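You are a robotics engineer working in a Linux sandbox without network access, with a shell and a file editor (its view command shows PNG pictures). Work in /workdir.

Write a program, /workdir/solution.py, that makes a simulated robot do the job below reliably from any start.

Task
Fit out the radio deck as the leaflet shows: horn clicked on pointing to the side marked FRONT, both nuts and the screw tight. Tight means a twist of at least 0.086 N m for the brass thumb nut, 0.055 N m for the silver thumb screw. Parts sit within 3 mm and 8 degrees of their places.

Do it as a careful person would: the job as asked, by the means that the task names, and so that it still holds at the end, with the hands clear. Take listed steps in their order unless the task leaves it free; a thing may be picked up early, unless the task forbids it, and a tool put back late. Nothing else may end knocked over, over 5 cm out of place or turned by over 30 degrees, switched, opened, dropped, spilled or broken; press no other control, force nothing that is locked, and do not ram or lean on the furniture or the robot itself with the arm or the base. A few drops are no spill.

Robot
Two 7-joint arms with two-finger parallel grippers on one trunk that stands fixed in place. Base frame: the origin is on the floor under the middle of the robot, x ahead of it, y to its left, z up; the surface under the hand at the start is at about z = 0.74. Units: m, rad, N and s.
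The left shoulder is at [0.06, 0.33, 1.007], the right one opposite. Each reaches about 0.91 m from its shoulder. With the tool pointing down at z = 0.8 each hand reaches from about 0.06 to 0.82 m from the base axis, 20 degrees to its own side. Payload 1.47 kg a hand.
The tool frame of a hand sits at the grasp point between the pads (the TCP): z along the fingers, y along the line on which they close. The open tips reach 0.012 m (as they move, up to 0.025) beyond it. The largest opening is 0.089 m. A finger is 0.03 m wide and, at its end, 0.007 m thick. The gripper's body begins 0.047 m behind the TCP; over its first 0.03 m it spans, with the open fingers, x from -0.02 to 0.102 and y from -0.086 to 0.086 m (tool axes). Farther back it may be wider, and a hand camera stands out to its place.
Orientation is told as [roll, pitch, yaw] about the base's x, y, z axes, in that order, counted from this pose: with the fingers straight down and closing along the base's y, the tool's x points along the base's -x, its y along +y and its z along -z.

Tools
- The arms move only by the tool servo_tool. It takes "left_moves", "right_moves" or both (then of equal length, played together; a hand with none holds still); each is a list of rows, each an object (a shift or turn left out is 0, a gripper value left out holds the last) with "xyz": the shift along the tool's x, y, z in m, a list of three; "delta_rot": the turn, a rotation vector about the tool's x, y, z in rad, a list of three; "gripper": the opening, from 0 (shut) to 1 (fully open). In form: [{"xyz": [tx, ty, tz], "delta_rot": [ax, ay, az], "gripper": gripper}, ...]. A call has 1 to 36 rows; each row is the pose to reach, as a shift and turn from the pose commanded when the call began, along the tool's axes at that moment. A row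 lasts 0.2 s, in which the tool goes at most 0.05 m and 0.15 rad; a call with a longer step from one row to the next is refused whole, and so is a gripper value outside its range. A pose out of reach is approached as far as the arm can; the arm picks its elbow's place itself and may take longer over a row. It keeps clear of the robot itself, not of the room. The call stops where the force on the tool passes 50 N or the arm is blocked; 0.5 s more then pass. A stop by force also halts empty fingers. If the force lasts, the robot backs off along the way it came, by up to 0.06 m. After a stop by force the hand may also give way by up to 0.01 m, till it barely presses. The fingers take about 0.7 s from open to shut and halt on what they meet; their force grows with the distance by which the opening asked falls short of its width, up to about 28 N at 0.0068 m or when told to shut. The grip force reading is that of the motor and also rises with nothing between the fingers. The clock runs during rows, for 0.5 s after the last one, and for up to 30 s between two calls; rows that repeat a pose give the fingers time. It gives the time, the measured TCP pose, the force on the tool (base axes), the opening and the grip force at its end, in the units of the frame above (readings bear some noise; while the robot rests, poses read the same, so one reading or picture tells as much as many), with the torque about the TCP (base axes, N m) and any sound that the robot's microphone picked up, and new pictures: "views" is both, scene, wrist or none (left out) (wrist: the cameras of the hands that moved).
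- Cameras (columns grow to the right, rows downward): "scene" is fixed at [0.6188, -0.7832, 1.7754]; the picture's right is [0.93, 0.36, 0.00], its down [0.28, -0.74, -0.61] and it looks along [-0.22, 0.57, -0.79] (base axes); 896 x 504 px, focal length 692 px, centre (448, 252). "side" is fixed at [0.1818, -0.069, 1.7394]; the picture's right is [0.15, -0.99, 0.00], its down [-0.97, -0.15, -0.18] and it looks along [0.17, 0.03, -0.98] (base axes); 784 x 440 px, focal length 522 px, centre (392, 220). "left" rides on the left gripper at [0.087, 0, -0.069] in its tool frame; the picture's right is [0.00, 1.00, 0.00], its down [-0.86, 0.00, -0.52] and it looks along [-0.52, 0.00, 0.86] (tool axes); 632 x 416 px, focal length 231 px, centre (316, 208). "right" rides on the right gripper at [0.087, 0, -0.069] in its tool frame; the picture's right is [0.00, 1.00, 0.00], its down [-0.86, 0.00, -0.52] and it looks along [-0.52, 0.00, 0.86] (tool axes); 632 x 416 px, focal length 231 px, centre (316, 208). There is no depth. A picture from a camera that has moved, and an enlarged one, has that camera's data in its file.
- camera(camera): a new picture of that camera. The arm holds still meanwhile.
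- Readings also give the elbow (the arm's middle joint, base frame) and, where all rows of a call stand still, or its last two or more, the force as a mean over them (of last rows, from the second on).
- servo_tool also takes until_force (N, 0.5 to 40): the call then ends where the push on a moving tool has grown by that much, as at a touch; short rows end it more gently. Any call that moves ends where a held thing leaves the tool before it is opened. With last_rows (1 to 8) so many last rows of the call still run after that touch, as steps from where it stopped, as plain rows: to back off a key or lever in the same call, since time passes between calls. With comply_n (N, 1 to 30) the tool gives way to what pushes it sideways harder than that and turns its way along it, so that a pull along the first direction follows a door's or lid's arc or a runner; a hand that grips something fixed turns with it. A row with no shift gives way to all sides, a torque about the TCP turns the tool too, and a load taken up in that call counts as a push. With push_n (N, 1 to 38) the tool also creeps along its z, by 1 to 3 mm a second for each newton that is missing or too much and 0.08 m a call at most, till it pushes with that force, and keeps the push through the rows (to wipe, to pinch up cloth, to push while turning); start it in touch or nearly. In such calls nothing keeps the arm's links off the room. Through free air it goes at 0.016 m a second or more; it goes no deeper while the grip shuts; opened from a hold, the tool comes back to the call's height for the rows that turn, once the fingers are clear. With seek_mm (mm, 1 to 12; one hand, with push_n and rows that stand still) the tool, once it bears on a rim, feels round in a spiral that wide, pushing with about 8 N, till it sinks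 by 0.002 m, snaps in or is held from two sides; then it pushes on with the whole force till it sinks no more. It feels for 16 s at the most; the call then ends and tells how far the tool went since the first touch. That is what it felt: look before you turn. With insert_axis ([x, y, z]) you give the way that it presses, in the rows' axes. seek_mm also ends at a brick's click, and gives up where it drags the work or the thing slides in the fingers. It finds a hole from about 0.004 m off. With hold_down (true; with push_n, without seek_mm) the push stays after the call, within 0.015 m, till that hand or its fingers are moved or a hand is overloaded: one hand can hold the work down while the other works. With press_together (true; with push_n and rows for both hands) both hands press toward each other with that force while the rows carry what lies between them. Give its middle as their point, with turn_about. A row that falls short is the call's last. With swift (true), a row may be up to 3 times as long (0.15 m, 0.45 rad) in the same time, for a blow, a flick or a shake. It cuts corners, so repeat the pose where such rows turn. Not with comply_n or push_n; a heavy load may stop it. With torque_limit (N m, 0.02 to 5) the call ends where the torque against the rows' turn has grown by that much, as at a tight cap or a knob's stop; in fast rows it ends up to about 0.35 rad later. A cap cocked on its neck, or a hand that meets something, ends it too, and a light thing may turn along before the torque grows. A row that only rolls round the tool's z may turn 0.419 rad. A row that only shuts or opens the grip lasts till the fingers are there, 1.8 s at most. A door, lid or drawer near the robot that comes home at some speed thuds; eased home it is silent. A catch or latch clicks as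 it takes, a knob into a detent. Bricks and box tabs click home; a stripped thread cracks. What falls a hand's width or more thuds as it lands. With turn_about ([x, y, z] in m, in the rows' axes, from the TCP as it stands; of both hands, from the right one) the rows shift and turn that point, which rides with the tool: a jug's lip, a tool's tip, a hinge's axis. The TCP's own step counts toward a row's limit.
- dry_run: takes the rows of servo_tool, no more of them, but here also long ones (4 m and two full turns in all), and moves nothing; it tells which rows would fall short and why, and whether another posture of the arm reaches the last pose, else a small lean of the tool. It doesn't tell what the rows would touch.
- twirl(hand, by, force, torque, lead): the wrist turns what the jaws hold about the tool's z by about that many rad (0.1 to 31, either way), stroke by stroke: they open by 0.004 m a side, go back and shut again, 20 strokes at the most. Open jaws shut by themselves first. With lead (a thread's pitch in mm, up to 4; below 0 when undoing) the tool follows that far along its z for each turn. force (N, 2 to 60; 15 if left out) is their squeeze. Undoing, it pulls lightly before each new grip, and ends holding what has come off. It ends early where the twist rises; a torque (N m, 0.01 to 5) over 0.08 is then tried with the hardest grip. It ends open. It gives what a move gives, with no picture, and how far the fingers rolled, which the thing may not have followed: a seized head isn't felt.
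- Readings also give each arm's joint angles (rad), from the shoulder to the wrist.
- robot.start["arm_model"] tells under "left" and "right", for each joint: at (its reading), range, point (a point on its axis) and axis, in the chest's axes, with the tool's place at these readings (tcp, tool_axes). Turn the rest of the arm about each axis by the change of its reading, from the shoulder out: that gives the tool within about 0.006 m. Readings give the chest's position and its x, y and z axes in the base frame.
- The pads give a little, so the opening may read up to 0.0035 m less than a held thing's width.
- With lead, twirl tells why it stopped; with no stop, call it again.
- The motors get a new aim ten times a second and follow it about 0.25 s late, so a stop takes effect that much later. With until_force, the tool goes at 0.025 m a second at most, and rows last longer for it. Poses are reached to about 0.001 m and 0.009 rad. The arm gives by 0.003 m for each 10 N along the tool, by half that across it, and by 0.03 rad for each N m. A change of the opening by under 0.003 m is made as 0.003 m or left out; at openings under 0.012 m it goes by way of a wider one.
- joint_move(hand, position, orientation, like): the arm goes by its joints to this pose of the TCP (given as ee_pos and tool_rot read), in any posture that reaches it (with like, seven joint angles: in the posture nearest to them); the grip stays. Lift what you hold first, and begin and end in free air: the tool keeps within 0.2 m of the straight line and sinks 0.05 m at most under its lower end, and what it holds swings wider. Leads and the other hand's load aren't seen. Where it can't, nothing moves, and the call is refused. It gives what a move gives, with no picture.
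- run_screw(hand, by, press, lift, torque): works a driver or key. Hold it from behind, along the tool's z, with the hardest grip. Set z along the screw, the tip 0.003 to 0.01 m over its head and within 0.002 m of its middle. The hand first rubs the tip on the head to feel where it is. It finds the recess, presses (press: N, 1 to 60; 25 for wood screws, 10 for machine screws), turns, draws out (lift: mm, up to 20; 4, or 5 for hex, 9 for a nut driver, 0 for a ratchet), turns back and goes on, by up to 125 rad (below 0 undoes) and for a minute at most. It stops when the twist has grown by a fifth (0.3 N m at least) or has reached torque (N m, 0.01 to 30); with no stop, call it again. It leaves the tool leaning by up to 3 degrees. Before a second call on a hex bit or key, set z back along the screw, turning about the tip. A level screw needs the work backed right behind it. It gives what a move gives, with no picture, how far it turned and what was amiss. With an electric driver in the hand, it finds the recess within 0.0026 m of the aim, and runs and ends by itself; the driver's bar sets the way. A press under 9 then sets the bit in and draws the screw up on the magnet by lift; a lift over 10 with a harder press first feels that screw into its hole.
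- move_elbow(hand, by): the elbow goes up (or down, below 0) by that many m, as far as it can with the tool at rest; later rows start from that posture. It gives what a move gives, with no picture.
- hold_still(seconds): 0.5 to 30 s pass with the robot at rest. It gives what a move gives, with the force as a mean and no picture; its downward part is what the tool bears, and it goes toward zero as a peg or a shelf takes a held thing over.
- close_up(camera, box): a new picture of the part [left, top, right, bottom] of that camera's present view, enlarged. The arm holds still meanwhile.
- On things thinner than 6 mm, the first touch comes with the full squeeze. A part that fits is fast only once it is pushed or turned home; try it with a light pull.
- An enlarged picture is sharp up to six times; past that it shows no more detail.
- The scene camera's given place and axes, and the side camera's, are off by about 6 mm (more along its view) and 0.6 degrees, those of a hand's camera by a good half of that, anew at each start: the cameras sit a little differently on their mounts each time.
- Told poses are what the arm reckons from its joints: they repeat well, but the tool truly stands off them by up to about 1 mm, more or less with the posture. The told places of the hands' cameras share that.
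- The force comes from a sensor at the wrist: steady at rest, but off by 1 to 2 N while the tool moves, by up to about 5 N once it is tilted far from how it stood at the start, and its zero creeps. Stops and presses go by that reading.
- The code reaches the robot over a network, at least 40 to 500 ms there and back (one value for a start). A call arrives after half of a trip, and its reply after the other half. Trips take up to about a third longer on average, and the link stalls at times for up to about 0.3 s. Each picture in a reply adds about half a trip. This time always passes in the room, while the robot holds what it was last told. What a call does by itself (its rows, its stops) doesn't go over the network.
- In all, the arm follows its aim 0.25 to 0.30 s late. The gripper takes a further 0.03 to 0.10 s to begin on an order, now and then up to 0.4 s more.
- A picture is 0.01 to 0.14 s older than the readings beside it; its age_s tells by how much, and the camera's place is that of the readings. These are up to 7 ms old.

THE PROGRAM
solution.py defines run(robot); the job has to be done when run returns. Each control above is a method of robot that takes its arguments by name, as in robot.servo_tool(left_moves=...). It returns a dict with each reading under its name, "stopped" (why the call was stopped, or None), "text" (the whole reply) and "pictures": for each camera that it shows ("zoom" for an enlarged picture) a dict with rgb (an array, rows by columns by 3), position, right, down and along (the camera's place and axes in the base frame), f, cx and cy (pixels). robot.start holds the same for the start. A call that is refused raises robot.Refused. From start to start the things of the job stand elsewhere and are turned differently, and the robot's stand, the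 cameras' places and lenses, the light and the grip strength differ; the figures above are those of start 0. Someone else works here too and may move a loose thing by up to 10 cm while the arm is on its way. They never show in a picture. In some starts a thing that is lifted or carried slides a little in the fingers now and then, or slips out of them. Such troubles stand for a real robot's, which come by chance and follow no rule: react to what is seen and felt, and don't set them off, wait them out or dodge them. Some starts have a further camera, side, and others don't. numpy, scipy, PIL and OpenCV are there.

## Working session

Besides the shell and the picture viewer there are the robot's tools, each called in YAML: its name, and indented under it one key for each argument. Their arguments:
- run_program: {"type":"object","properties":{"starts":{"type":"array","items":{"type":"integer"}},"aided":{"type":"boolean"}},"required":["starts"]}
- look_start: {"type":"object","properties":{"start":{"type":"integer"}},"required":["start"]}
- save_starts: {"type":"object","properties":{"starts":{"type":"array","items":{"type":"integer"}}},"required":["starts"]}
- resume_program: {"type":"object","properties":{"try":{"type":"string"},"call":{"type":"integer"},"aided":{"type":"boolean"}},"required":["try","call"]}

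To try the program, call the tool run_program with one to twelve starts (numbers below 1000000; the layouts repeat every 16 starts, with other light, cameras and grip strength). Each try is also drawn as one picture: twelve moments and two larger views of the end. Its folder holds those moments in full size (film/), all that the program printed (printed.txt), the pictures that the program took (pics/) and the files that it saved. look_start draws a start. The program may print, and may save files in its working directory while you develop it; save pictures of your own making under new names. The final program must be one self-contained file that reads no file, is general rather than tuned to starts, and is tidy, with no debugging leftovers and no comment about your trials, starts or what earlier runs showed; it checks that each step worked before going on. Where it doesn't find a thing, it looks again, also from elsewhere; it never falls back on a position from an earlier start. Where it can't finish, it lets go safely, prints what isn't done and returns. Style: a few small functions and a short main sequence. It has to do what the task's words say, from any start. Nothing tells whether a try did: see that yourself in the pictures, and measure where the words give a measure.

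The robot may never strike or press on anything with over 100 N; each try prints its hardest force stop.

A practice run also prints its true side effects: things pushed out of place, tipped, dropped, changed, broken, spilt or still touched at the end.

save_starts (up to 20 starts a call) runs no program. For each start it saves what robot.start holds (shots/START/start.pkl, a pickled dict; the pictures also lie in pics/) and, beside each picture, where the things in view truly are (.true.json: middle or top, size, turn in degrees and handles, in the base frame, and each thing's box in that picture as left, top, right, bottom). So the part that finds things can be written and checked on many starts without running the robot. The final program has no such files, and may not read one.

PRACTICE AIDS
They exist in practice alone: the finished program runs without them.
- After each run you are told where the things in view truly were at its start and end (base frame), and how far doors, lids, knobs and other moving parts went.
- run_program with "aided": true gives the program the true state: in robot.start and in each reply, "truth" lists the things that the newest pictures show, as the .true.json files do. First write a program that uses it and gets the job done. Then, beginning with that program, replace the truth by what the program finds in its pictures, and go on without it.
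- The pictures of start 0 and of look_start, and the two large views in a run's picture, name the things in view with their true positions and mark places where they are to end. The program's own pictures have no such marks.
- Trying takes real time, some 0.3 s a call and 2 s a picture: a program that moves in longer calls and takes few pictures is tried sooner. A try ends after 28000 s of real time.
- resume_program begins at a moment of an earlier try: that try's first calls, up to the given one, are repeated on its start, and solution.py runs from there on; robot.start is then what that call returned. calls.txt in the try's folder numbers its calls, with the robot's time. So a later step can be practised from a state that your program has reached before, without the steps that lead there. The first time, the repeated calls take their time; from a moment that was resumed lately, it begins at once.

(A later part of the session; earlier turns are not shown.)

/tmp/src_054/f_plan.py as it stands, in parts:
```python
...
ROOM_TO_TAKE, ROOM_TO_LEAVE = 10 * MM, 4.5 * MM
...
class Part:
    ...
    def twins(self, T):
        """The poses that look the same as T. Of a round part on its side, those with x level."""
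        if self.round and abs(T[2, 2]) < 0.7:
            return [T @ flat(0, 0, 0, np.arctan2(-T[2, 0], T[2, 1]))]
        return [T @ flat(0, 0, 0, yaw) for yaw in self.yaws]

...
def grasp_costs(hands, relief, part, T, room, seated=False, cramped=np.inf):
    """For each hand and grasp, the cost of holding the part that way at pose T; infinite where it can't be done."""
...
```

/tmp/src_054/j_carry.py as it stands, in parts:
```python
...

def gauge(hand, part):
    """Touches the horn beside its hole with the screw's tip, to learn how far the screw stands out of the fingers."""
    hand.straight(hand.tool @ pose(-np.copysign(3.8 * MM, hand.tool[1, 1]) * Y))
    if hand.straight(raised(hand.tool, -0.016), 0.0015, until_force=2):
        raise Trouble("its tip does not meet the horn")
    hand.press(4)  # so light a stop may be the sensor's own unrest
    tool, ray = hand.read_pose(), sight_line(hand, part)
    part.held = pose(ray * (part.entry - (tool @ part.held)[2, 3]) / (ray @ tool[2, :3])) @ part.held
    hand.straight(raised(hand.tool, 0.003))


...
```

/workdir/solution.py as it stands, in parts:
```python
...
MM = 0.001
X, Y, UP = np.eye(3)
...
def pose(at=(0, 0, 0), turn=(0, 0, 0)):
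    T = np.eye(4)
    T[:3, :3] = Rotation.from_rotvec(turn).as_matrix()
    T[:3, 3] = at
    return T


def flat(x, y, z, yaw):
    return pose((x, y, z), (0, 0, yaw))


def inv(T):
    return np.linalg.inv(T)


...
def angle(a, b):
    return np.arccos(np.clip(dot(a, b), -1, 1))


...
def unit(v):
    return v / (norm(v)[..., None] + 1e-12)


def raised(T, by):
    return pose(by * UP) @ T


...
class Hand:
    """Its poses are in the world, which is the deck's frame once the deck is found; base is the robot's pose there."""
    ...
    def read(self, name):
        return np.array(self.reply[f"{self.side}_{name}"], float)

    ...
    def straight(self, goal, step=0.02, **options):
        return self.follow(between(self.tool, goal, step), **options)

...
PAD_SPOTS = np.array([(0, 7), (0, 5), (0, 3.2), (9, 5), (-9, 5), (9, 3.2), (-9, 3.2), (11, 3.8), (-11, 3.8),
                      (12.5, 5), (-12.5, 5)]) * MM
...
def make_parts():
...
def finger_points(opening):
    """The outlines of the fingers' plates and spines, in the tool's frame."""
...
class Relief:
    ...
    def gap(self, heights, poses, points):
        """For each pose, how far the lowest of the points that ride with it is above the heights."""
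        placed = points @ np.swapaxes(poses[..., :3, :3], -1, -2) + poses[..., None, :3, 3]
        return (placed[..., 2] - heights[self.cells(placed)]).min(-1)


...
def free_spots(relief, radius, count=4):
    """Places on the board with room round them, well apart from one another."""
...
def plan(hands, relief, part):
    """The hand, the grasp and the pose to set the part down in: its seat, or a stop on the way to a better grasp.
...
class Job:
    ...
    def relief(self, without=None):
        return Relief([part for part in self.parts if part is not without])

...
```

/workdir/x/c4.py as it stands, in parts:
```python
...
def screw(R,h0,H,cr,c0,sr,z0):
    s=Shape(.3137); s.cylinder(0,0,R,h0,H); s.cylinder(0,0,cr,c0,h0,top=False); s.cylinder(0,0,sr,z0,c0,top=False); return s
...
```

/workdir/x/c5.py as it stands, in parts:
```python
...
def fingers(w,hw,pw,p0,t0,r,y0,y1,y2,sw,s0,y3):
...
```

```bash
cd /workdir; for s in 7 13; do echo == $s; ls runs/051_start$s; grep -n -A22 "take .*screw est" runs/051_start$s/full.txt | tail -34 | cut -c1-230; done
```

```text
== 7
calls.txt
film
film.png
full.txt
log.pkl
lp
pics
printed.txt
snap_to_clamp.pkl
snap_to_first.pkl
snap_to_horn.pkl
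snap_to_pack.pkl
snap_to_screw.pkl
snap_to_second.pkl
snap_to_servo.pkl
solution.py
87:take right lean15 spot[-12.5   5. ] [405] screw est [147.52 -74.9    6.24] r[  10.4 -122.2 -122.2] | true-est [ 0.1  0.6 -0.7] yaw 10 tilt 90 #111
88-    until_force [407] t 727.6 tool [147.2 -67.   28.3] F [-0.2  0.3 -0.4] T [-0.03 -0.02  0.01] w 0.024 
89-    until_force [409] t 730.7 part [148.1 -74.9  31.3] F [-0.2  0.2 -0.6] T [-0.02 -0.01  0.  ] w 0.0124 
90-ARMED 11 10
91-DROP at [139.  -1.  48.] call 414
92-screw: it slipped in the fingers
93:take right lean35 spot[-9.   3.2] [428] screw est [129.6    1.05   6.24] r[55.8 87.  87. ] | true-est [-0.3 -0.1 -0.6] yaw 115 tilt 90 #115
94-    until_force [430] t 767.5 tool [148.1   9.7  29.4] F [-1.3 -1.4  1.2] T [ 0.08 -0.07 -0.08] w 0.0227 
95-    until_force [432] t 771.2 part [129.1   1.   30.3] F [-0.8  0.  -1.1] T [ 0.11 -0.06 -0.08] w 0.0119 
96-    until_force [442] t 784.4 part [-54.5   0.9  70.8] F [-3.4  0.   1.3] T [ 0.04 -0.17  0.02] w 0.0119 stopped in row 3 (right hand): touch
97-    gauge shift [-4.6 -0.   5.3]
98-    until_force [452] t 789.8 part [-58.6  -0.6  58.4] F [-3.2 -0.2  0.9] T [ 0.04 -0.16  0.03] w 0.0119 
99-    push_n,comply_n [453] t 792.5 part [-58.4  -0.6  56.5] F [-3.2  0.1  5.4] T [ 0.04 -0.26  0.02] w 0.0119 
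100-measure [459] screw est [-58.59  -2.3   61.28] r[ -0.    0.1 179.7] | true-est [-1.  -0.8  2.3] yaw -124 tilt 0 #127
101-SNAP to_pack call 459
102-SNAP to_pack call 459
103-take right lean15 spot[0.  3.2] [465] pack est [294.79 -18.77  -0.36] r[  -0.    -0.  -119.7] | true-est [-0.2  1.2  0.1] yaw -120 tilt 0 #128
104-    until_force [467] t 814.2 tool [297.3 -15.4  38.6] F [-0.3  0.2 -0.4] T [ 0.   -0.03  0.  ] w 0.0559 
105-    until_force [469] t 817.4 part [295.5 -18.8  24.3] F [-0.1  0.1 -2.7] T [ 0.01  0.01 -0.01] w 0.0467 
106-ARMED 11 14
107-DROP at [ 83.  -3. 111.] call 473
108-pack: it slipped in the fingers
109-found [489] pack est [80.28  0.95 27.42] r[-4.7  0.5 -8.7] | true-est [-0.7 -0.8  1.8] yaw -9 tilt 0 #133
110-take right lean0 spot[0. 7.] [493] pack est [80.42  0.94 29.78] r[-0.  -0.  -8.9] | true-est [-0.7  0.2 -0.6] yaw -9 tilt 0 #134
111-    until_force [495] t 883.6 tool [79.8  1.1 65.4] F [-0.3  0.  -0.1] T [ 0.01 -0.03 -0.01] w 0.0567 
112-    until_force [497] t 886.7 part [80.7  1.  55.1] F [-0.6  0.  -1.9] T [ 0.   -0.08 -0.01] w 0.0467 
113-    until_force [517] t 901.8 part [41.9  0.5 17.7] F [-0.5  0.2 -1.9] T [-0.02 -0.07  0.  ] w 0.0467 stopped in row 8 (right hand): touch
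114-    push_n,comply_n [518] t 904.5 part [42.1  0.1 17.3] F [-0.3  1.4  2.1] T [ 0.04 -0.08  0.  ] w 0.0467 
115-measure [524] pack est [42.54 -0.24 16.98] r[ 0.1 -0.4 -0.1] | true-est [-0.1  0.4 -0.4] yaw -0 tilt 0 #148
== 13
calls.txt
film
film.png
full.txt
log.pkl
lp
pics
printed.txt
snap_to_clamp.pkl
snap_to_first.pkl
snap_to_horn.pkl
snap_to_pack.pkl
snap_to_screw.pkl
snap_to_second.pkl
snap_to_servo.pkl
solution.py
100-    until_force [472] t 789.0 tool [153.2  70.2  26. ] F [-0.3 -0.2  2. ] T [0.11 0.03 0.02] w 0.0232 
101-    until_force [474] t 792.2 part [144.   69.9  43.2] F [-0.1  0.1 -0.9] T [ 0.09 -0.01 -0.03] w 0.012 
102-    until_force [483] t 806.0 part [117.9  70.1  19.7] F [ 0.  -0.1 -0.1] T [-0.03 -0.04  0.02] w 0.012 stopped in row 6 (right hand): touch
103-found [497] screw est [142.81  71.37  19.04] r[  -0. -180.   -0.] | true-est [-0.5 -1.7 -0.9] yaw -148 tilt 180 #125
104:take right lean55 spot[12.5  5. ] [504] screw est [142.98  70.34  19.04] r[127.3 127.3  -0. ] | true-est [-0.7 -0.7 -0.9] yaw -148 tilt 180 #126
105-    until_force [506] t 854.3 tool [151.9  69.9  26.3] F [-0.3 -1.6  1.4] T [ 0.09  0.   -0.01] w 0.0227 
106-    until_force [508] t 857.8 part [142.1  69.8  42.8] F [-0.1 -0.1 -0.9] T [ 0.11 -0.02 -0.02] w 0.012 
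107-    until_force [516] t 870.3 part [116.7  70.4  19.9] F [ 0.1 -0.2 -0.3] T [-0.01 -0.01  0.02] w 0.012 stopped in row 5 (right hand): touch
108-found [530] screw est [141.5   71.82  19.04] r[ -0. 180.   0.] | true-est [-1.2 -1.2 -0.9] yaw -144 tilt 180 #131
109:take right lean55 spot[12.5  5. ] [537] screw est [141.41  70.55  19.04] r[-127.3 -127.3    0. ] | true-est [-1.1  0.1 -0.9] yaw -144 tilt 180 #132
110-    until_force [539] t 918.2 tool [151.2  70.   26.2] F [-0.5 -2.   2.4] T [0.1  0.07 0.04] w 0.0227 
111-    until_force [541] t 921.2 part [140.1  69.8  43.7] F [ 0.1  0.2 -1.1] T [0.11 0.   0.01] w 0.012 
112-    until_force [550] t 934.6 part [117.9  69.3  19.5] F [ 0.2 -0.1 -0.2] T [-0.02  0.02  0.  ] w 0.012 stopped in row 6 (right hand): touch
113:take right lean35 spot[-9.   3.2] [562] screw est [116.14  69.95   6.24] r[69.6 68.8 68.8] | true-est [-0.5 -0.2 -0.7] yaw -91 tilt 90 #136
114-    until_force [564] t 957.0 tool [136.   69.4  29.4] F [ 0.1 -0.1 -0.7] T [0.06 0.   0.02] w 0.0221 
115-    until_force [566] t 960.4 part [116.   69.5  31.3] F [ 0.  -0.1 -0.9] T [ 0.09 -0.01  0.01] w 0.012 
116-    until_force [575] t 972.3 part [-53.7  -0.4  70.4] F [ 0.1  0.1 -0.2] T [ 0.01 -0.11  0.01] w 0.012 stopped in row 3 (right hand): touch
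117-    gauge shift [-4.3  0.   5. ]
118-    until_force [582] t 976.2 part [-57.2  -0.2  59. ] F [ 0.  0. -1.] T [ 0.01 -0.13  0.  ] w 0.012 
119-    push_n,comply_n [583] t 978.8 part [-57.8   0.5  57. ] F [-0.5 -1.1  5.3] T [-0.02 -0.28 -0.01] w 0.012 
120-measure [589] screw est [-57.55  -1.8   61.83] r[   0.    -0.1 -179.9] | true-est [-0.7 -1.3  1.7] yaw 56 tilt 0 #146
121-measure [597] screw est [-57.65  -2.31  64.64] r[  -0.3    0.2 -179.9] | true-est [-0.3 -0.8 -1. ] yaw 56 tilt 0 #148
122-measure [603] screw est [-57.3   -1.84  65.  ] r[  -0.1    0.5 -179.9] | true-est [-0.5 -1.3 -1.3] yaw 56 tilt 0 #150
123-screw: it does not sit in its seat
124-Stopped the screw could not be fitted
125-SNAP to_pack call 610
126-SNAP to_pack call 610
127-take right lean0 spot[0.  3.2] [614] pack est [247.71 -27.12  -0.36] r[-0.  -0.   1.6] | true-est [-1.4 -0.9  0. ] yaw 2 tilt 0 #152
128-    until_force [616] t 1022.0 tool [248.6 -27.5  39.5] F [-0.1  0.  -0.7] T [ 0.01 -0.04  0.01] w 0.0573 
129-    until_force [618] t 1025.6 part [246.9 -27.5  24.2] F [-0.5 -0.2 -3.1] T [ 0.02 -0.07  0.02] w 0.0467 
130-ARMED 14 12
131-DROP at [49. -0. 78.] call 623
132-pack: it slipped in the fingers
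133-measure [630] pack est [42.15  1.4  18.99] r[ 0.2 -8.1 -0.4] | true-est [ 2.7 -1.5  5.2] yaw 0 tilt 7 #155
```

```bash
cd /workdir; ls runs/*/snap_to_screw.pkl | tr '\n' ' '; cat > x/g1.py <<'E'
import sys,pickle,glob,time
exec(open('/workdir/solution.py').read())
np.set_printoptions(precision=1,suppress=True,linewidth=200)
def load(path):
    s=pickle.load(open(path,'rb')); job=Job.__new__(Job); job.hands=[]; job.parts=make_parts()
    for d in s['hands']:
        h=Hand.__new__(Hand); h.__dict__.update(d); job.hands.append(h)
    for q,v in zip(job.parts,s['parts']):
        q.pose,q.seated=v[:2]
        if len(v)>2: q.__dict__.update(v[2])
    return job
def touch_height(relief,part,tool,fingers,way):
    """height of the screw's tip when a finger first touches"""
    T=pose(3.8*MM*way)@tool
    return (part.seat[2,3]-relief.gap(relief.exact,T,fingers))/MM,(part.seat[2,3]-relief.gap(relief.near,T,fingers))/MM
if __name__=='__main__':
  for st,p in ((13,flat(.11614,.06995,.00624,0)@pose(turn=np.radians([69.6,68.8,68.8]))),(7,flat(.1296,.00105,.00624,0)@pose(turn=np.radians([55.8,87,87])))):
    job=load(f'/workdir/runs/051_start{st}/snap_to_screw.pkl'); screw=job.parts[5]; screw.seat[:2,3]=job.parts[4].pose[:2,3]
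    screw.pose=p; relief=job.relief(without=screw); t=time.time()
    hand,g,goal,seated=plan(job.hands,relief,screw)
    tool=goal@screw.grasps[g]; fingers=finger_points(.012)
    print(st,hand.side,seated,'spot',PAD_SPOTS[g%11]*1e3,'lean at seat',np.degrees(angle(tool[:3,2],-UP)),'z',tool[:3,2].round(2),'y',tool[:3,1].round(2),time.time()-t)
    y=-np.copysign(1,tool[1,1])*tool[:3,1]; x=np.cross(UP,y)
    for n,w in (('0',0*y),('y',y),('-y',-y),('x',x),('-x',-x)): print('  ',n,w.round(2),np.array(touch_height(relief,screw,tool,fingers,w)))
E
python x/g1.py
```

```text
runs/029_start1/snap_to_screw.pkl runs/029_start4/snap_to_screw.pkl runs/030_start12/snap_to_screw.pkl runs/030_start13/snap_to_screw.pkl runs/030_start14/snap_to_screw.pkl runs/030_start16/snap_to_screw.pkl runs/030_start17/snap_to_screw.pkl runs/030_start18/snap_to_screw.pkl runs/030_start19/snap_to_screw.pkl runs/030_start21/snap_to_screw.pkl runs/030_start22/snap_to_screw.pkl runs/030_start25/snap_to_screw.pkl runs/030_start26/snap_to_screw.pkl runs/034_start11/snap_to_screw.pkl runs/034_start12/snap_to_screw.pkl runs/034_start14/snap_to_screw.pkl runs/034_start15/snap_to_screw.pkl runs/034_start19/snap_to_screw.pkl runs/034_start20/snap_to_screw.pkl runs/034_start23/snap_to_screw.pkl runs/034_start24/snap_to_screw.pkl runs/034_start25/snap_to_screw.pkl runs/034_start4/snap_to_screw.pkl runs/034_start7/snap_to_screw.pkl runs/034_start8/snap_to_screw.pkl runs/037_start27/snap_to_screw.pkl runs/037_start28/snap_to_screw.pkl runs/037_start29/snap_to_screw.pkl runs/037_start30/snap_to_screw.pkl runs/037_start31/snap_to_screw.pkl runs/037_start32/snap_to_screw.pkl runs/037_start33/snap_to_screw.pkl runs/037_start34/snap_to_screw.pkl runs/037_start35/snap_to_screw.pkl runs/037_start36/snap_to_screw.pkl runs/043_start38/snap_to_screw.pkl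 runs/043_start39/snap_to_screw.pkl runs/043_start40/snap_to_screw.pkl runs/043_start41/snap_to_screw.pkl runs/043_start42/snap_to_screw.pkl runs/043_start43/snap_to_screw.pkl runs/043_start44/snap_to_screw.pkl runs/043_start45/snap_to_screw.pkl runs/043_start46/snap_to_screw.pkl runs/043_start47/snap_to_screw.pkl runs/043_start48/snap_to_screw.pkl runs/043_start49/snap_to_screw.pkl runs/045_start50/snap_to_screw.pkl runs/045_start51/snap_to_screw.pkl runs/045_start52/snap_to_screw.pkl runs/045_start53/snap_to_screw.pkl runs/045_start54/snap_to_screw.pkl runs/045_start55/snap_to_screw.pkl runs/045_start56/snap_to_screw.pkl runs/045_start57/snap_to_screw.pkl runs/045_start58/snap_to_screw.pkl runs/045_start59/snap_to_screw.pkl runs/045_start60/snap_to_screw.pkl runs/045_start61/snap_to_screw.pkl runs/046_start0/snap_to_screw.pkl runs/046_start1/snap_to_screw.pkl runs/046_start10/snap_to_screw.pkl runs/046_start2/snap_to_screw.pkl runs/046_start3/snap_to_screw.pkl runs/046_start5/snap_to_screw.pkl runs/046_start6/snap_to_screw.pkl runs/046_start8/snap_to_screw.pkl runs/049_start49/snap_to_screw.pkl runs/050_start59/snap_to_screw.pkl runs/051_start11/snap_to_screw.pkl runs/051_start13/snap_to_screw.pkl runs/051_start14/snap_to_screw.pkl runs/051_start4/snap_to_screw.pkl runs/051_start7/snap_to_screw.pkl runs/051_start9/snap_to_screw.pkl 13 right True spot [-9.   3.2] lean at seat 54.99999999999998 z [-0.   0.8 -0.6] y [1. 0. 0.] 0.5038373470306396
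   0 [-0. -0. -0.] [56.7 59.2]
   y [-1. -0. -0.] [69.3 69.3]
   -y [1. 0. 0.] [69.3 69.3]
   x [ 0. -1.  0.] [54.5 54.5]
   -x [-0.  1. -0.] [61.6 66.5]
7 right True spot [-9.   3.2] lean at seat 54.99999999999998 z [-0.   0.8 -0.6] y [1. 0. 0.] 0.46740269660949707
   0 [-0. -0. -0.] [56.7 59.2]
   y [-1. -0. -0.] [69.3 69.3]
   -y [1. 0. 0.] [69.3 69.3]
   x [ 0. -1.  0.] [53.5 54.5]
   -x [-0.  1. -0.] [61.6 66.5]
```

```bash
cd /workdir; python - <<'E'
p='src/j_carry.py'; s=open(p).read()
old=s[s.index('def gauge(hand, part):'):s.index('    if hand.straight(raised(hand.tool, -0.016)')]
new='''def clear_side(relief, hand, part):
    """A shift from the screw's hole to the horn beside it, such that no finger comes down on the horn before the tip."""
    low = raised(hand.tool, part.inside - (hand.tool @ part.held)[2, 3])
    across = -np.copysign(3.8 * MM, hand.tool[1, 1]) * hand.tool[:3, 1]
    shifts = [pose(way) for way in (across, -across, np.cross(UP, across), np.cross(across, UP))]
    return max(shifts, key=lambda shift: min(0, relief.gap(relief.near, shift @ low, finger_points(hand.width))))


def gauge(job, hand, part):
    """Touches the horn beside its hole with the screw's tip, to learn how far the screw stands out of the fingers."""
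    hand.straight(clear_side(job.relief(without=part), hand, part) @ hand.tool)
'''
s=s.replace(old,new).replace('            gauge(hand, part)\n','            gauge(job, hand, part)\n')
open(p,'w').write(s)
E
cat src/*.py > solution.py; python -m py_compile solution.py; diff <(cat /tmp/src_054/*.py) solution.py
cat > x/g2.py <<'E'
exec(open('/workdir/x/g1.py').read().split("if __name__")[0])
from multiprocessing import Pool
from collections import Counter
def case(a):
    path,k=a; job=load(path); screw=job.parts[5]
    if job.parts[4].pose is None or abs(job.parts[4].pose[2,3]-.0563)>.003: return None
    screw.seat[:2,3]=job.parts[4].pose[:2,3]; relief=job.relief(without=screw); rng=np.random.default_rng(k)
    if k%6: screw.pose=flat(*free_spots(relief,screw.radius)[k%3],0,rng.uniform(0,6.28))@screw.rests[1]
    if screw.pose is None: return None
    c=plan(job.hands,relief,screw)
    if c is None or not c[3]: return None
    hand,g,goal,_=c; screw.held=inv(screw.grasps[g]); hand.tool=raised(goal,.012)@screw.grasps[g]
    hand.reply={hand.side+'_grip_width':.012}
    sh=clear_side(relief,hand,screw)[:3,3]; y=-np.copysign(1,hand.tool[1,1])*hand.tool[:3,1]
    which='y' if sh@y>3e-3 else '-y' if sh@y<-3e-3 else 'x'
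    tool=goal@screw.grasps[g]; f=finger_points(.012)
    return which,int(round(np.degrees(angle(tool[:3,2],-UP)))),tuple(PAD_SPOTS[g%11]*1e3),round(touch_height(relief,screw,tool,f,y)[1]),round(touch_height(relief,screw,tool,f,unit(sh))[1])
paths=sorted(glob.glob('/workdir/runs/04[56]_*/snap_to_screw.pkl'))
with Pool() as P: R=P.map(case,[(p,i*6+k) for i,p in enumerate(paths) for k in range(6)])
for r,n in sorted(Counter(r for r in R if r).items()): print(n,r[0],'lean',r[1],'spot',np.array(r[2]),'finger touches at (old side, new side)',r[3:])
E
OMP_NUM_THREADS=1 timeout 200 python x/g2.py
```

```text
1412c1412,1420
< def gauge(hand, part):
---
> def clear_side(relief, hand, part):
>     """A shift from the screw's hole to the horn beside it, such that no finger comes down on the horn before the tip."""
>     low = raised(hand.tool, part.inside - (hand.tool @ part.held)[2, 3])
>     across = -np.copysign(3.8 * MM, hand.tool[1, 1]) * hand.tool[:3, 1]
>     shifts = [pose(way) for way in (across, -across, np.cross(UP, across), np.cross(across, UP))]
>     return max(shifts, key=lambda shift: min(0, relief.gap(relief.near, shift @ low, finger_points(hand.width))))
> 
> 
> def gauge(job, hand, part):
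1414c1422
<     hand.straight(hand.tool @ pose(-np.copysign(3.8 * MM, hand.tool[1, 1]) * Y))
---
>     hand.straight(clear_side(job.relief(without=part), hand, part) @ hand.tool)
1442c1450
<             gauge(hand, part)
---
>             gauge(job, hand, part)
```

```bash
cd /workdir; nproc; sed -i 's/^with Pool.*/R=[]\nimport time; t0=time.time()\nfor a in [(p,i*6+k) for k in (1,0,2,3,4,5) for i,p in enumerate(paths)]:\n    if time.time()-t0<50: R.append(case(a))\nprint(len(paths),len(R),sum(r is not None for r in R))/' x/g2.py; timeout 100 python x/g2.py
```

```text
2
20 12 1
1 x lean 55 spot [-9.   3.2] finger touches at (old side, new side) (64, 63)
```

```bash
cd /workdir; cat > x/g3.py <<'E'
exec(open('/workdir/x/g1.py').read().split("if __name__")[0])
from collections import defaultdict
job=load('/workdir/runs/051_start13/snap_to_screw.pkl'); screw=job.parts[5]; screw.seat[:2,3]=job.parts[4].pose[:2,3]
relief=job.relief(without=screw); f=finger_points(.012); D=defaultdict(dict); t0=time.time()
for seat in screw.twins(screw.seat):
    c=grasp_costs(job.hands,relief,screw,seat,ROOM_TO_LEAVE,seated=True).min(0)
    for g in np.flatnonzero(np.isfinite(c)):
        tool=seat@screw.grasps[g]; lean=int(round(np.degrees(angle(tool[:3,2],-UP))))
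        if lean<30: continue
        hand=job.hands[0]; screw.held=inv(screw.grasps[g]); hand.tool=raised(tool,.012); hand.reply={hand.side+'_grip_width':.012}
        y=-np.copysign(1,hand.tool[1,1])*hand.tool[:3,1]; o=touch_height(relief,screw,tool,f,y)[1]
        if o<61.2: continue
        sh=clear_side(relief,hand,screw)[:3,3]
        D[lean,tuple(PAD_SPOTS[g%11]*1e3)][int(round(np.degrees(np.arctan2(tool[1,2],tool[0,2]))))]=(round(o),round(touch_height(relief,screw,tool,f,unit(sh))[1]),'y' if abs(sh@y)>3e-3 else 'x',round(c[g],1))
for k in sorted(D): print(k[0],np.array(k[1]),' '.join(f'{a}:{v[0]}>{v[1]}{v[2]}({v[3]})' for a,v in sorted(D[k].items())))
print(time.time()-t0)
E
timeout 100 python x/g3.py
```

```text
35 [-12.5   5. ] 90:68>54x(2.6)
35 [-11.    3.8] 90:66>54x(2.6)
35 [-9.   3.2] 0:63>59x(2.4) 90:64>52x(2.5)
35 [-9.  5.] -75:61>59y(2.1) 90:66>55x(2.4)
45 [-11.    3.8] 90:69>54x(2.6) 180:63>59x(2.2)
45 [-9.   3.2] -75:62>61y(2.5) 90:67>54x(2.6) 180:63>61y(2.1)
55 [-9.   3.2] 90:69>55x(2.9)
0.47133350372314453
```

```bash
cd /workdir; cp -r src /tmp/src_055; cat src/*.py | diff - solution.py && echo ok
```

```text
ok
```

run_program:
  starts: [93,100,101,102,103,104,105,106,107,108,109]

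```text
start 93: the program ran to its end; ended at 1189 s after 683 calls; force stops 0; side effects: none; picture: runs/055_start93/film.png
truly, at the start (base frame, m): new steering servo middle [0.302, 0.078, 0.762], turned 98.0 degrees; blue servo clamp middle [0.505, 0.116, 0.76], turned -90.0 degrees; yellow hard pack middle [0.432, -0.347, 0.762], turned -88.0 degrees; brass thumb nut middle [0.402, 0.17, 0.754], turned 1.0 degrees; brass thumb nut middle [0.407, 0.056, 0.754], turned -166.0 degrees; red servo horn middle [0.511, 0.035, 0.754], turned -90.0 degrees; silver thumb screw middle [0.389, -0.176, 0.756], turned 140.0 degrees; radio deck middle [0.46, -0.1, 0.778], turned -90.0 degrees; green parts board middle [0.46, -0.1, 0.749], turned -90.0 degrees; radio deck leaflet middle [0.686, -0.121, 0.873], turned -89.0 degrees; beige tent roll middle [0.362, 0.32, 0.761], turned -90.0 degrees; yellow tool chest middle [0.455, 0.315, 0.764], turned -90.0 degrees
truly, at the end (base frame, m): new steering servo middle [0.459, -0.051, 0.788], turned -90.0 degrees; blue servo clamp middle [0.459, -0.051, 0.797], turned -90.0 degrees; yellow hard pack middle [0.459, -0.141, 0.78], turned -89.0 degrees; brass thumb nut middle [0.459, -0.086, 0.804], turned -45.0 degrees; brass thumb nut middle [0.458, -0.016, 0.804], turned -160.0 degrees; red servo horn middle [0.448, -0.041, 0.81], turned -87.0 degrees; silver thumb screw middle [0.459, -0.041, 0.817], turned -77.0 degrees; red jerry can middle [0.375, 0.45, 0.774], turned -90.0 degrees; green jerry can middle [0.375, 0.398, 0.774], turned -90.0 degrees; white gas bottle middle [0.46, 0.448, 0.772], turned -90.0 degrees; red fire extinguisher middle [0.46, 0.385, 0.774], turned -90.0 degrees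; roof rack middle [0.45, 0.621, 0.785], turned -90.0 degrees; beige tent roll middle [0.362, 0.32, 0.761], turned -90.0 degrees; beige parts board middle [0.45, 0.62, 0.749], turned -90.0 degrees; blue cool box middle [0.535, 0.43, 0.765], turned -90.0 degrees; yellow tool chest middle [0.455, 0.315, 0.764], turned -90.0 degrees

start 100: the program ran to its end; ended at 1304 s after 736 calls; force stops 0; side effects: none; picture: runs/055_start100/film.png
truly, at the start (base frame, m): new steering servo middle [0.797, -0.071, 0.772], turned 39.0 degrees; blue servo clamp middle [0.755, 0.266, 0.76], turned -90.0 degrees; yellow hard pack middle [0.686, -0.217, 0.762], turned 0.0 degrees; brass thumb nut middle [0.665, 0.32, 0.754], turned -90.0 degrees; brass thumb nut middle [0.673, 0.21, 0.754], turned 0.0 degrees; red servo horn middle [0.761, 0.185, 0.754], turned -90.0 degrees; silver thumb screw middle [0.672, -0.121, 0.756], turned 114.0 degrees; red jerry can middle [0.625, 0.6, 0.774], turned -90.0 degrees; green jerry can middle [0.625, 0.548, 0.774], turned -90.0 degrees; beige tent roll middle [0.612, 0.47, 0.761], turned -90.0 degrees; white gas bottle middle [0.71, 0.598, 0.772], turned -90.0 degrees; roof rack middle [0.7, 0.771, 0.785], turned -90.0 degrees; red fire extinguisher middle [0.71, 0.535, 0.774], turned -90.0 degrees; beige parts board middle [0.7, 0.77, 0.749], turned -90.0 degrees; yellow tool chest middle [0.705, 0.465, 0.764], turned -90.0 degrees; blue cool box middle [0.785, 0.58, 0.765], turned -90.0 degrees
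truly, at the end (base frame, m): new steering servo middle [0.709, 0.099, 0.788], turned -90.0 degrees; blue servo clamp middle [0.709, 0.1, 0.797], turned -90.0 degrees; yellow hard pack middle [0.71, 0.009, 0.78], turned -89.0 degrees; brass thumb nut middle [0.708, 0.134, 0.804], turned 173.0 degrees; brass thumb nut middle [0.709, 0.064, 0.804], turned -34.0 degrees; red servo horn middle [0.698, 0.11, 0.81], turned -91.0 degrees; silver thumb screw middle [0.709, 0.109, 0.817], turned -78.0 degrees; beige tent roll middle [0.612, 0.47, 0.761], turned -90.0 degrees; green jerry can middle [0.625, 0.548, 0.774], turned -90.0 degrees; red jerry can middle [0.625, 0.6, 0.774], turned -90.0 degrees

start 101: the program ran to its end; ended at 1413 s after 701 calls; force stops 0; side effects: none; picture: runs/055_start101/film.png
truly, at the start (base frame, m): new steering servo middle [0.509, 0.248, 0.772], turned 154.0 degrees; blue servo clamp middle [0.505, 0.166, 0.76], turned -90.0 degrees; yellow hard pack middle [0.369, -0.274, 0.762], turned -52.0 degrees; brass thumb nut middle [0.299, 0.243, 0.744], turned 130.0 degrees; brass thumb nut middle [0.415, 0.165, 0.754], turned -90.0 degrees; red servo horn middle [0.498, 0.089, 0.755], turned 133.0 degrees; silver thumb screw middle [0.41, -0.19, 0.761], turned -90.0 degrees; radio deck middle [0.46, -0.05, 0.778], turned -90.0 degrees; green parts board middle [0.46, -0.05, 0.749], turned -90.0 degrees; radio deck leaflet middle [0.69, -0.033, 0.873], turned -91.0 degrees; beige tent roll middle [0.362, 0.37, 0.761], turned -90.0 degrees; yellow tool chest middle [0.455, 0.365, 0.764], turned -90.0 degrees; green jerry can middle [0.375, 0.448, 0.774], turned -90.0 degrees; red fire extinguisher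 middle [0.46, 0.435, 0.774], turned -90.0 degrees; white cool box lid middle [0.535, 0.38, 0.757], turned -90.0 degrees
truly, at the end (base frame, m): new steering servo middle [0.459, -0.001, 0.788], turned -90.0 degrees; blue servo clamp middle [0.459, -0.001, 0.797], turned -90.0 degrees; yellow hard pack middle [0.459, -0.092, 0.78], turned -89.0 degrees; brass thumb nut middle [0.459, 0.034, 0.804], turned -131.0 degrees; brass thumb nut middle [0.46, -0.036, 0.804], turned -131.0 degrees; red servo horn middle [0.448, 0.009, 0.81], turned -90.0 degrees; silver thumb screw middle [0.459, 0.009, 0.817], turned -57.0 degrees; red jerry can middle [0.375, 0.5, 0.774], turned -90.0 degrees; green jerry can middle [0.375, 0.448, 0.774], turned -90.0 degrees; white gas bottle middle [0.46, 0.498, 0.772], turned -90.0 degrees; red fire extinguisher middle [0.46, 0.435, 0.774], turned -90.0 degrees; beige tent roll middle [0.362, 0.37, 0.761], turned -90.0 degrees; yellow tool chest middle [0.455, 0.365, 0.764], turned -90.0 degrees; roof rack middle [0.45, 0.671, 0.785], turned -90.0 degrees; blue cool box middle [0.535, 0.48, 0.765], turned -90.0 degrees; beige parts board middle [0.45, 0.67, 0.749], turned -90.0 degrees

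start 102: the program ran to its end; ended at 1525 s after 710 calls; force stops 0; side effects: none; picture: runs/055_start102/film.png
truly, at the start (base frame, m): new steering servo middle [0.306, -0.201, 0.772], turned -167.0 degrees; blue servo clamp middle [0.455, 0.166, 0.76], turned -90.0 degrees; yellow hard pack middle [0.266, -0.045, 0.758], turned -112.0 degrees; brass thumb nut middle [0.258, 0.239, 0.744], turned 131.0 degrees; brass thumb nut middle [0.365, 0.165, 0.754], turned -90.0 degrees; red servo horn middle [0.442, 0.084, 0.754], turned 66.0 degrees; silver thumb screw middle [0.349, -0.259, 0.756], turned -91.0 degrees; radio deck middle [0.41, -0.05, 0.778], turned -90.0 degrees; green parts board middle [0.41, -0.05, 0.749], turned -90.0 degrees; radio deck leaflet middle [0.645, -0.14, 0.873], turned -92.0 degrees; yellow tool chest middle [0.405, 0.365, 0.764], turned -90.0 degrees; white cool box lid middle [0.485, 0.38, 0.757], turned -90.0 degrees; beige tent roll middle [0.312, 0.37, 0.761], turned -90.0 degrees; red fire extinguisher middle [0.41, 0.435, 0.774], turned -90.0 degrees
truly, at the end (base frame, m): new steering servo middle [0.41, -0.002, 0.788], turned -90.0 degrees; blue servo clamp middle [0.41, -0.002, 0.797], turned -90.0 degrees; yellow hard pack middle [0.409, -0.092, 0.78], turned -90.0 degrees; brass thumb nut middle [0.409, 0.034, 0.804], turned 168.0 degrees; brass thumb nut middle [0.41, -0.036, 0.804], turned -115.0 degrees; red servo horn middle [0.399, 0.008, 0.81], turned -90.0 degrees; silver thumb screw middle [0.41, 0.008, 0.817], turned 82.0 degrees; red jerry can middle [0.325, 0.5, 0.774], turned -90.0 degrees; green jerry can middle [0.325, 0.448, 0.774], turned -90.0 degrees; white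 gas bottle middle [0.41, 0.498, 0.772], turned -90.0 degrees; red fire extinguisher middle [0.41, 0.435, 0.774], turned -90.0 degrees; beige tent roll middle [0.312, 0.37, 0.761], turned -90.0 degrees; yellow tool chest middle [0.405, 0.365, 0.764], turned -90.0 degrees; blue cool box middle [0.485, 0.48, 0.765], turned -90.0 degrees; roof rack middle [0.4, 0.671, 0.785], turned -90.0 degrees; white cool box lid middle [0.485, 0.38, 0.757], turned -90.0 degrees

start 103: the program ran to its end; ended at 1269 s after 694 calls; force stops 0; side effects: none; picture: runs/055_start103/film.png
truly, at the start (base frame, m): new steering servo middle [0.251, -0.126, 0.762], turned 131.0 degrees; blue servo clamp middle [0.455, 0.116, 0.76], turned -90.0 degrees; yellow hard pack middle [0.393, -0.395, 0.762], turned 150.0 degrees; brass thumb nut middle [0.365, 0.17, 0.754], turned -90.0 degrees; brass thumb nut middle [0.365, 0.115, 0.754], turned -90.0 degrees; red servo horn middle [0.461, 0.035, 0.754], turned -90.0 degrees; silver thumb screw middle [0.345, -0.245, 0.756], turned -169.0 degrees; radio deck middle [0.41, -0.1, 0.778], turned -90.0 degrees; green parts board middle [0.41, -0.1, 0.749], turned -90.0 degrees; radio deck leaflet middle [0.639, -0.102, 0.873], turned -90.0 degrees; yellow tool chest middle [0.405, 0.315, 0.764], turned -90.0 degrees; beige tent roll middle [0.312, 0.32, 0.761], turned -90.0 degrees; white cool box lid middle [0.485, 0.33, 0.757], turned -90.0 degrees
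truly, at the end (base frame, m): new steering servo middle [0.408, -0.051, 0.788], turned -90.0 degrees; blue servo clamp middle [0.409, -0.051, 0.797], turned -90.0 degrees; yellow hard pack middle [0.409, -0.141, 0.78], turned -89.0 degrees; brass thumb nut middle [0.409, -0.086, 0.804], turned -132.0 degrees; brass thumb nut middle [0.408, -0.016, 0.804], turned -146.0 degrees; red servo horn middle [0.397, -0.042, 0.81], turned -88.0 degrees; silver thumb screw middle [0.408, -0.041, 0.817], turned 177.0 degrees; red jerry can middle [0.325, 0.45, 0.774], turned -90.0 degrees; white gas bottle middle [0.41, 0.448, 0.772], turned -90.0 degrees; green jerry can middle [0.325, 0.398, 0.774], turned -90.0 degrees; red fire extinguisher middle [0.41, 0.385, 0.774], turned -90.0 degrees; roof rack middle [0.4, 0.621, 0.785], turned -90.0 degrees; beige parts board middle [0.4, 0.62, 0.749], turned -90.0 degrees; blue cool box middle [0.485, 0.43, 0.765], turned -90.0 degrees; beige tent roll middle [0.312, 0.32, 0.761], turned -90.0 degrees; yellow tool chest middle [0.405, 0.315, 0.764], turned -90.0 degrees

start 104: the program ran to its end; ended at 1223 s after 680 calls; force stops 0; side effects: none; picture: runs/055_start104/film.png
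truly, at the start (base frame, m): new steering servo middle [0.318, 0.041, 0.772], turned 149.0 degrees; blue servo clamp middle [0.455, 0.166, 0.76], turned -90.0 degrees; yellow hard pack middle [0.27, -0.204, 0.758], turned -122.0 degrees; brass thumb nut middle [0.371, 0.247, 0.754], turned -56.0 degrees; brass thumb nut middle [0.365, 0.165, 0.754], turned -90.0 degrees; red servo horn middle [0.461, 0.085, 0.754], turned -90.0 degrees; silver thumb screw middle [0.349, -0.097, 0.756], turned -66.0 degrees; radio deck middle [0.41, -0.05, 0.778], turned -90.0 degrees; radio deck leaflet middle [0.646, -0.043, 0.873], turned -89.0 degrees; green parts board middle [0.41, -0.05, 0.749], turned -90.0 degrees; yellow tool chest middle [0.405, 0.365, 0.764], turned -90.0 degrees; white cool box lid middle [0.485, 0.38, 0.757], turned -90.0 degrees; beige tent roll middle [0.312, 0.37, 0.761], turned -90.0 degrees; red fire extinguisher middle [0.41, 0.435, 0.774], turned -90.0 degrees; green jerry can middle [0.325, 0.448, 0.774], turned -90.0 degrees; blue cool box middle [0.485, 0.48, 0.765], turned -90.0 degrees
truly, at the end (base frame, m): new steering servo middle [0.41, -0.001, 0.788], turned -90.0 degrees; blue servo clamp middle [0.41, -0.001, 0.797], turned -89.0 degrees; yellow hard pack middle [0.41, -0.092, 0.78], turned -89.0 degrees; brass thumb nut middle [0.409, 0.034, 0.804], turned -63.0 degrees; brass thumb nut middle [0.409, -0.036, 0.804], turned -156.0 degrees; red servo horn middle [0.398, 0.009, 0.81], turned -88.0 degrees; silver thumb screw middle [0.409, 0.009, 0.817], turned 171.0 degrees; red jerry can middle [0.325, 0.5, 0.774], turned -90.0 degrees; green jerry can middle [0.325, 0.448, 0.774], turned -90.0 degrees; white gas bottle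 middle [0.41, 0.498, 0.772], turned -90.0 degrees; red fire extinguisher middle [0.41, 0.435, 0.774], turned -90.0 degrees; beige tent roll middle [0.312, 0.37, 0.761], turned -90.0 degrees; yellow tool chest middle [0.405, 0.365, 0.764], turned -90.0 degrees; blue cool box middle [0.485, 0.48, 0.765], turned -90.0 degrees; roof rack middle [0.4, 0.671, 0.785], turned -90.0 degrees; white cool box lid middle [0.485, 0.38, 0.757], turned -90.0 degrees

start 105: the program ran to its end; ended at 1229 s after 690 calls; force stops 0; side effects: none; picture: runs/055_start105/film.png
truly, at the start (base frame, m): new steering servo middle [0.604, 0.06, 0.772], turned 170.0 degrees; blue servo clamp middle [0.755, 0.266, 0.76], turned -90.0 degrees; yellow hard pack middle [0.74, -0.201, 0.762], turned 136.0 degrees; brass thumb nut middle [0.665, 0.32, 0.754], turned -90.0 degrees; brass thumb nut middle [0.646, 0.244, 0.754], turned 170.0 degrees; red servo horn middle [0.761, 0.185, 0.754], turned -90.0 degrees; silver thumb screw middle [0.66, -0.09, 0.761], turned -90.0 degrees; beige tent roll middle [0.612, 0.47, 0.761], turned -90.0 degrees; yellow tool chest middle [0.705, 0.465, 0.764], turned -90.0 degrees; green jerry can middle [0.625, 0.548, 0.774], turned -90.0 degrees; radio deck middle [0.71, 0.05, 0.778], turned -90.0 degrees; green parts board middle [0.71, 0.05, 0.749], turned -90.0 degrees; red fire extinguisher middle [0.71, 0.535, 0.774], turned -90.0 degrees; red jerry can middle [0.625, 0.6, 0.774], turned -90.0 degrees
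truly, at the end (base frame, m): new steering servo middle [0.709, 0.099, 0.788], turned -90.0 degrees; blue servo clamp middle [0.709, 0.099, 0.797], turned -89.0 degrees; yellow hard pack middle [0.71, 0.008, 0.78], turned -89.0 degrees; brass thumb nut middle [0.708, 0.133, 0.804], turned 180.0 degrees; brass thumb nut middle [0.709, 0.063, 0.804], turned 137.0 degrees; red servo horn middle [0.698, 0.109, 0.81], turned -90.0 degrees; silver thumb screw middle [0.709, 0.109, 0.817], turned -89.0 degrees; beige tent roll middle [0.612, 0.47, 0.761], turned -90.0 degrees; green jerry can middle [0.625, 0.548, 0.774], turned -90.0 degrees; red jerry can middle [0.625, 0.6, 0.774], turned -90.0 degrees

start 106: the program ran to its end; ended at 1346 s after 700 calls; force stops 0; side effects: none; picture: runs/055_start106/film.png
truly, at the start (base frame, m): new steering servo middle [0.355, 0.208, 0.762], turned -77.0 degrees; blue servo clamp middle [0.555, 0.166, 0.76], turned -90.0 degrees; yellow hard pack middle [0.575, -0.353, 0.762], turned 158.0 degrees; brass thumb nut middle [0.476, 0.203, 0.754], turned -147.0 degrees; brass thumb nut middle [0.463, 0.123, 0.754], turned 114.0 degrees; red servo horn middle [0.541, 0.089, 0.754], turned -18.0 degrees; silver thumb screw middle [0.477, -0.175, 0.756], turned -17.0 degrees; radio deck leaflet middle [0.745, -0.1, 0.873], turned -90.0 degrees; radio deck middle [0.51, -0.05, 0.778], turned -90.0 degrees; green parts board middle [0.51, -0.05, 0.749], turned -90.0 degrees; beige tent roll middle [0.412, 0.37, 0.761], turned -90.0 degrees; yellow tool chest middle [0.505, 0.365, 0.764], turned -90.0 degrees
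truly, at the end (base frame, m): new steering servo middle [0.509, -0.001, 0.788], turned -90.0 degrees; blue servo clamp middle [0.509, -0.001, 0.797], turned -90.0 degrees; yellow hard pack middle [0.509, -0.092, 0.78], turned -89.0 degrees; brass thumb nut middle [0.509, -0.036, 0.804], turned 171.0 degrees; brass thumb nut middle [0.508, 0.034, 0.804], turned 0.0 degrees; red servo horn middle [0.498, 0.009, 0.81], turned -91.0 degrees; silver thumb screw middle [0.509, 0.009, 0.817], turned -101.0 degrees; red jerry can middle [0.425, 0.5, 0.774], turned -90.0 degrees; green jerry can middle [0.425, 0.448, 0.774], turned -90.0 degrees; beige tent roll middle [0.412, 0.37, 0.761], turned -90.0 degrees; white gas bottle middle [0.51, 0.498, 0.772], turned -90.0 degrees; red fire extinguisher middle [0.51, 0.435, 0.774], turned -90.0 degrees; yellow tool chest middle [0.505, 0.365, 0.764], turned -90.0 degrees; roof rack middle [0.5, 0.671, 0.785], turned -90.0 degrees; blue cool box middle [0.585, 0.48, 0.765], turned -90.0 degrees; beige parts board middle [0.5, 0.67, 0.749], turned -90.0 degrees

start 107: the program ran to its end; ended at 1428 s after 697 calls; force stops 0; side effects: none; picture: runs/055_start107/film.png
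truly, at the start (base frame, m): new steering servo middle [0.336, -0.257, 0.768], turned -155.0 degrees; blue servo clamp middle [0.505, 0.116, 0.76], turned -90.0 degrees; yellow hard pack middle [0.425, -0.39, 0.762], turned -6.0 degrees; brass thumb nut middle [0.413, 0.179, 0.754], turned 14.0 degrees; brass thumb nut middle [0.433, 0.118, 0.754], turned -18.0 degrees; red servo horn middle [0.508, 0.052, 0.754], turned -81.0 degrees; silver thumb screw middle [0.42, -0.265, 0.756], turned -126.0 degrees; radio deck middle [0.46, -0.1, 0.778], turned -90.0 degrees; radio deck leaflet middle [0.686, -0.094, 0.873], turned -90.0 degrees; green parts board middle [0.46, -0.1, 0.749], turned -90.0 degrees; yellow tool chest middle [0.455, 0.315, 0.764], turned -90.0 degrees
truly, at the end (base frame, m): new steering servo middle [0.459, -0.051, 0.788], turned -90.0 degrees; blue servo clamp middle [0.46, -0.05, 0.797], turned -90.0 degrees; yellow hard pack middle [0.459, -0.14, 0.78], turned -90.0 degrees; brass thumb nut middle [0.46, -0.086, 0.804], turned -34.0 degrees; brass thumb nut middle [0.459, -0.016, 0.804], turned -10.0 degrees; red servo horn middle [0.448, -0.041, 0.81], turned -88.0 degrees; silver thumb screw middle [0.459, -0.041, 0.817], turned -78.0 degrees; red jerry can middle [0.375, 0.45, 0.774], turned -90.0 degrees; green jerry can middle [0.375, 0.398, 0.774], turned -90.0 degrees; white gas bottle middle [0.46, 0.448, 0.772], turned -90.0 degrees; red fire extinguisher middle [0.46, 0.385, 0.774], turned -90.0 degrees; roof rack middle [0.45, 0.621, 0.785], turned -90.0 degrees; beige tent roll middle [0.362, 0.32, 0.761], turned -90.0 degrees; beige parts board middle [0.45, 0.62, 0.749], turned -90.0 degrees; blue cool box middle [0.535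, 0.43, 0.765], turned -90.0 degrees; yellow tool chest middle [0.455, 0.315, 0.764], turned -90.0 degrees

start 108: the program ran to its end; ended at 1390 s after 746 calls; force stops 0; side effects: none; picture: runs/055_start108/film.png
truly, at the start (base frame, m): new steering servo middle [0.48, 0.237, 0.772], turned -178.0 degrees; blue servo clamp middle [0.455, 0.166, 0.76], turned -90.0 degrees; yellow hard pack middle [0.321, -0.288, 0.762], turned 171.0 degrees; brass thumb nut middle [0.267, 0.241, 0.744], turned -77.0 degrees; brass thumb nut middle [0.365, 0.165, 0.754], turned -90.0 degrees; red servo horn middle [0.429, 0.082, 0.754], turned 162.0 degrees; silver thumb screw middle [0.386, -0.224, 0.756], turned 46.0 degrees; radio deck middle [0.41, -0.05, 0.778], turned -90.0 degrees; green parts board middle [0.41, -0.05, 0.749], turned -90.0 degrees; yellow tool chest middle [0.405, 0.365, 0.764], turned -90.0 degrees; radio deck leaflet middle [0.641, -0.099, 0.873], turned -88.0 degrees; white cool box lid middle [0.485, 0.38, 0.757], turned -90.0 degrees; beige tent roll middle [0.312, 0.37, 0.761], turned -90.0 degrees; red fire extinguisher middle [0.41, 0.435, 0.774], turned -90.0 degrees; green jerry can middle [0.325, 0.448, 0.774], turned -90.0 degrees; blue cool box middle [0.485, 0.48, 0.765], turned -90.0 degrees
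truly, at the end (base frame, m): new steering servo middle [0.408, 0.0, 0.788], turned -89.0 degrees; blue servo clamp middle [0.408, 0.0, 0.797], turned -89.0 degrees; yellow hard pack middle [0.409, -0.091, 0.78], turned -89.0 degrees; brass thumb nut middle [0.407, 0.034, 0.804], turned -29.0 degrees; brass thumb nut middle [0.408, -0.036, 0.804], turned -120.0 degrees; red servo horn middle [0.397, 0.01, 0.81], turned -90.0 degrees; silver thumb screw middle [0.408, 0.01, 0.817], turned -75.0 degrees; red jerry can middle [0.325, 0.5, 0.774], turned -90.0 degrees; green jerry can middle [0.325, 0.448, 0.774], turned -90.0 degrees; white gas bottle middle [0.41, 0.498, 0.772], turned -90.0 degrees; red fire extinguisher middle [0.41, 0.435, 0.774], turned -90.0 degrees; beige tent roll middle [0.312, 0.37, 0.761], turned -90.0 degrees; yellow tool chest middle [0.405, 0.365, 0.764], turned -90.0 degrees; blue cool box middle [0.485, 0.48, 0.765], turned -90.0 degrees; roof rack middle [0.4, 0.671, 0.785], turned -90.0 degrees; white cool box lid middle [0.485, 0.38, 0.757], turned -90.0 degrees

start 109: the program ran to its end; ended at 1252 s after 668 calls; force stops 0; side effects: none; picture: runs/055_start109/film.png
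truly, at the start (base frame, m): new steering servo middle [0.302, 0.078, 0.762], turned 98.0 degrees; blue servo clamp middle [0.505, 0.116, 0.76], turned -90.0 degrees; yellow hard pack middle [0.432, -0.347, 0.762], turned -88.0 degrees; brass thumb nut middle [0.402, 0.17, 0.754], turned 1.0 degrees; brass thumb nut middle [0.407, 0.056, 0.754], turned -166.0 degrees; red servo horn middle [0.511, 0.035, 0.754], turned -90.0 degrees; silver thumb screw middle [0.389, -0.176, 0.756], turned 140.0 degrees; radio deck middle [0.46, -0.1, 0.778], turned -90.0 degrees; green parts board middle [0.46, -0.1, 0.749], turned -90.0 degrees; radio deck leaflet middle [0.686, -0.121, 0.873], turned -89.0 degrees; beige tent roll middle [0.362, 0.32, 0.761], turned -90.0 degrees; yellow tool chest middle [0.455, 0.315, 0.764], turned -90.0 degrees; white cool box lid middle [0.535, 0.33, 0.757], turned -90.0 degrees; red fire extinguisher middle [0.46, 0.385, 0.774], turned -90.0 degrees
truly, at the end (base frame, m): new steering servo middle [0.46, -0.051, 0.788], turned -90.0 degrees; blue servo clamp middle [0.46, -0.052, 0.797], turned -90.0 degrees; yellow hard pack middle [0.46, -0.142, 0.78], turned -90.0 degrees; brass thumb nut middle [0.46, -0.086, 0.804], turned -44.0 degrees; brass thumb nut middle [0.459, -0.016, 0.804], turned -161.0 degrees; red servo horn middle [0.449, -0.042, 0.81], turned -88.0 degrees; silver thumb screw middle [0.46, -0.041, 0.817], turned -99.0 degrees; red jerry can middle [0.375, 0.45, 0.774], turned -90.0 degrees; green jerry can middle [0.375, 0.398, 0.774], turned -90.0 degrees; white gas bottle middle [0.46, 0.448, 0.772], turned -90.0 degrees; red fire extinguisher middle [0.46, 0.385, 0.774], turned -90.0 degrees; roof rack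 middle [0.45, 0.621, 0.785], turned -90.0 degrees; beige tent roll middle [0.362, 0.32, 0.761], turned -90.0 degrees; beige parts board middle [0.45, 0.62, 0.749], turned -90.0 degrees; blue cool box middle [0.535, 0.43, 0.765], turned -90.0 degrees; yellow tool chest middle [0.455, 0.315, 0.764], turned -90.0 degrees
```

```bash
cd /workdir; for d in runs/055_start*; do echo "== $d  twirls: $(grep -c twirl $d/calls.txt)  same file: $(cmp -s $d/solution.py solution.py && echo yes || echo no)"; cut -c1-200 $d/printed.txt; done; grep -n "open(\|pickle\|truth\|imwrite\|np.load\|^import\|^from\|print(" solution.py; awk 'length>130' solution.py | wc -l
```

```text
== runs/055_start100  twirls: 3  same file: yes
== runs/055_start101  twirls: 3  same file: yes
== runs/055_start102  twirls: 3  same file: yes
== runs/055_start103  twirls: 3  same file: yes
== runs/055_start104  twirls: 3  same file: yes
== runs/055_start105  twirls: 3  same file: yes
== runs/055_start106  twirls: 3  same file: yes
== runs/055_start107  twirls: 3  same file: yes
== runs/055_start108  twirls: 3  same file: yes
== runs/055_start109  twirls: 3  same file: yes
== runs/055_start93  twirls: 3  same file: yes
2:from contextlib import suppress
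3:from itertools import product
5:import cv2
6:import numpy as np
7:from scipy import ndimage
8:from scipy.spatial.transform import Rotation
1665:            print(f"{part.name}: {trouble}")
1693:        print(f"Stopped: {trouble}. Not done: {', '.join(part.name for part in job.parts if not part.done)}.")
0
```

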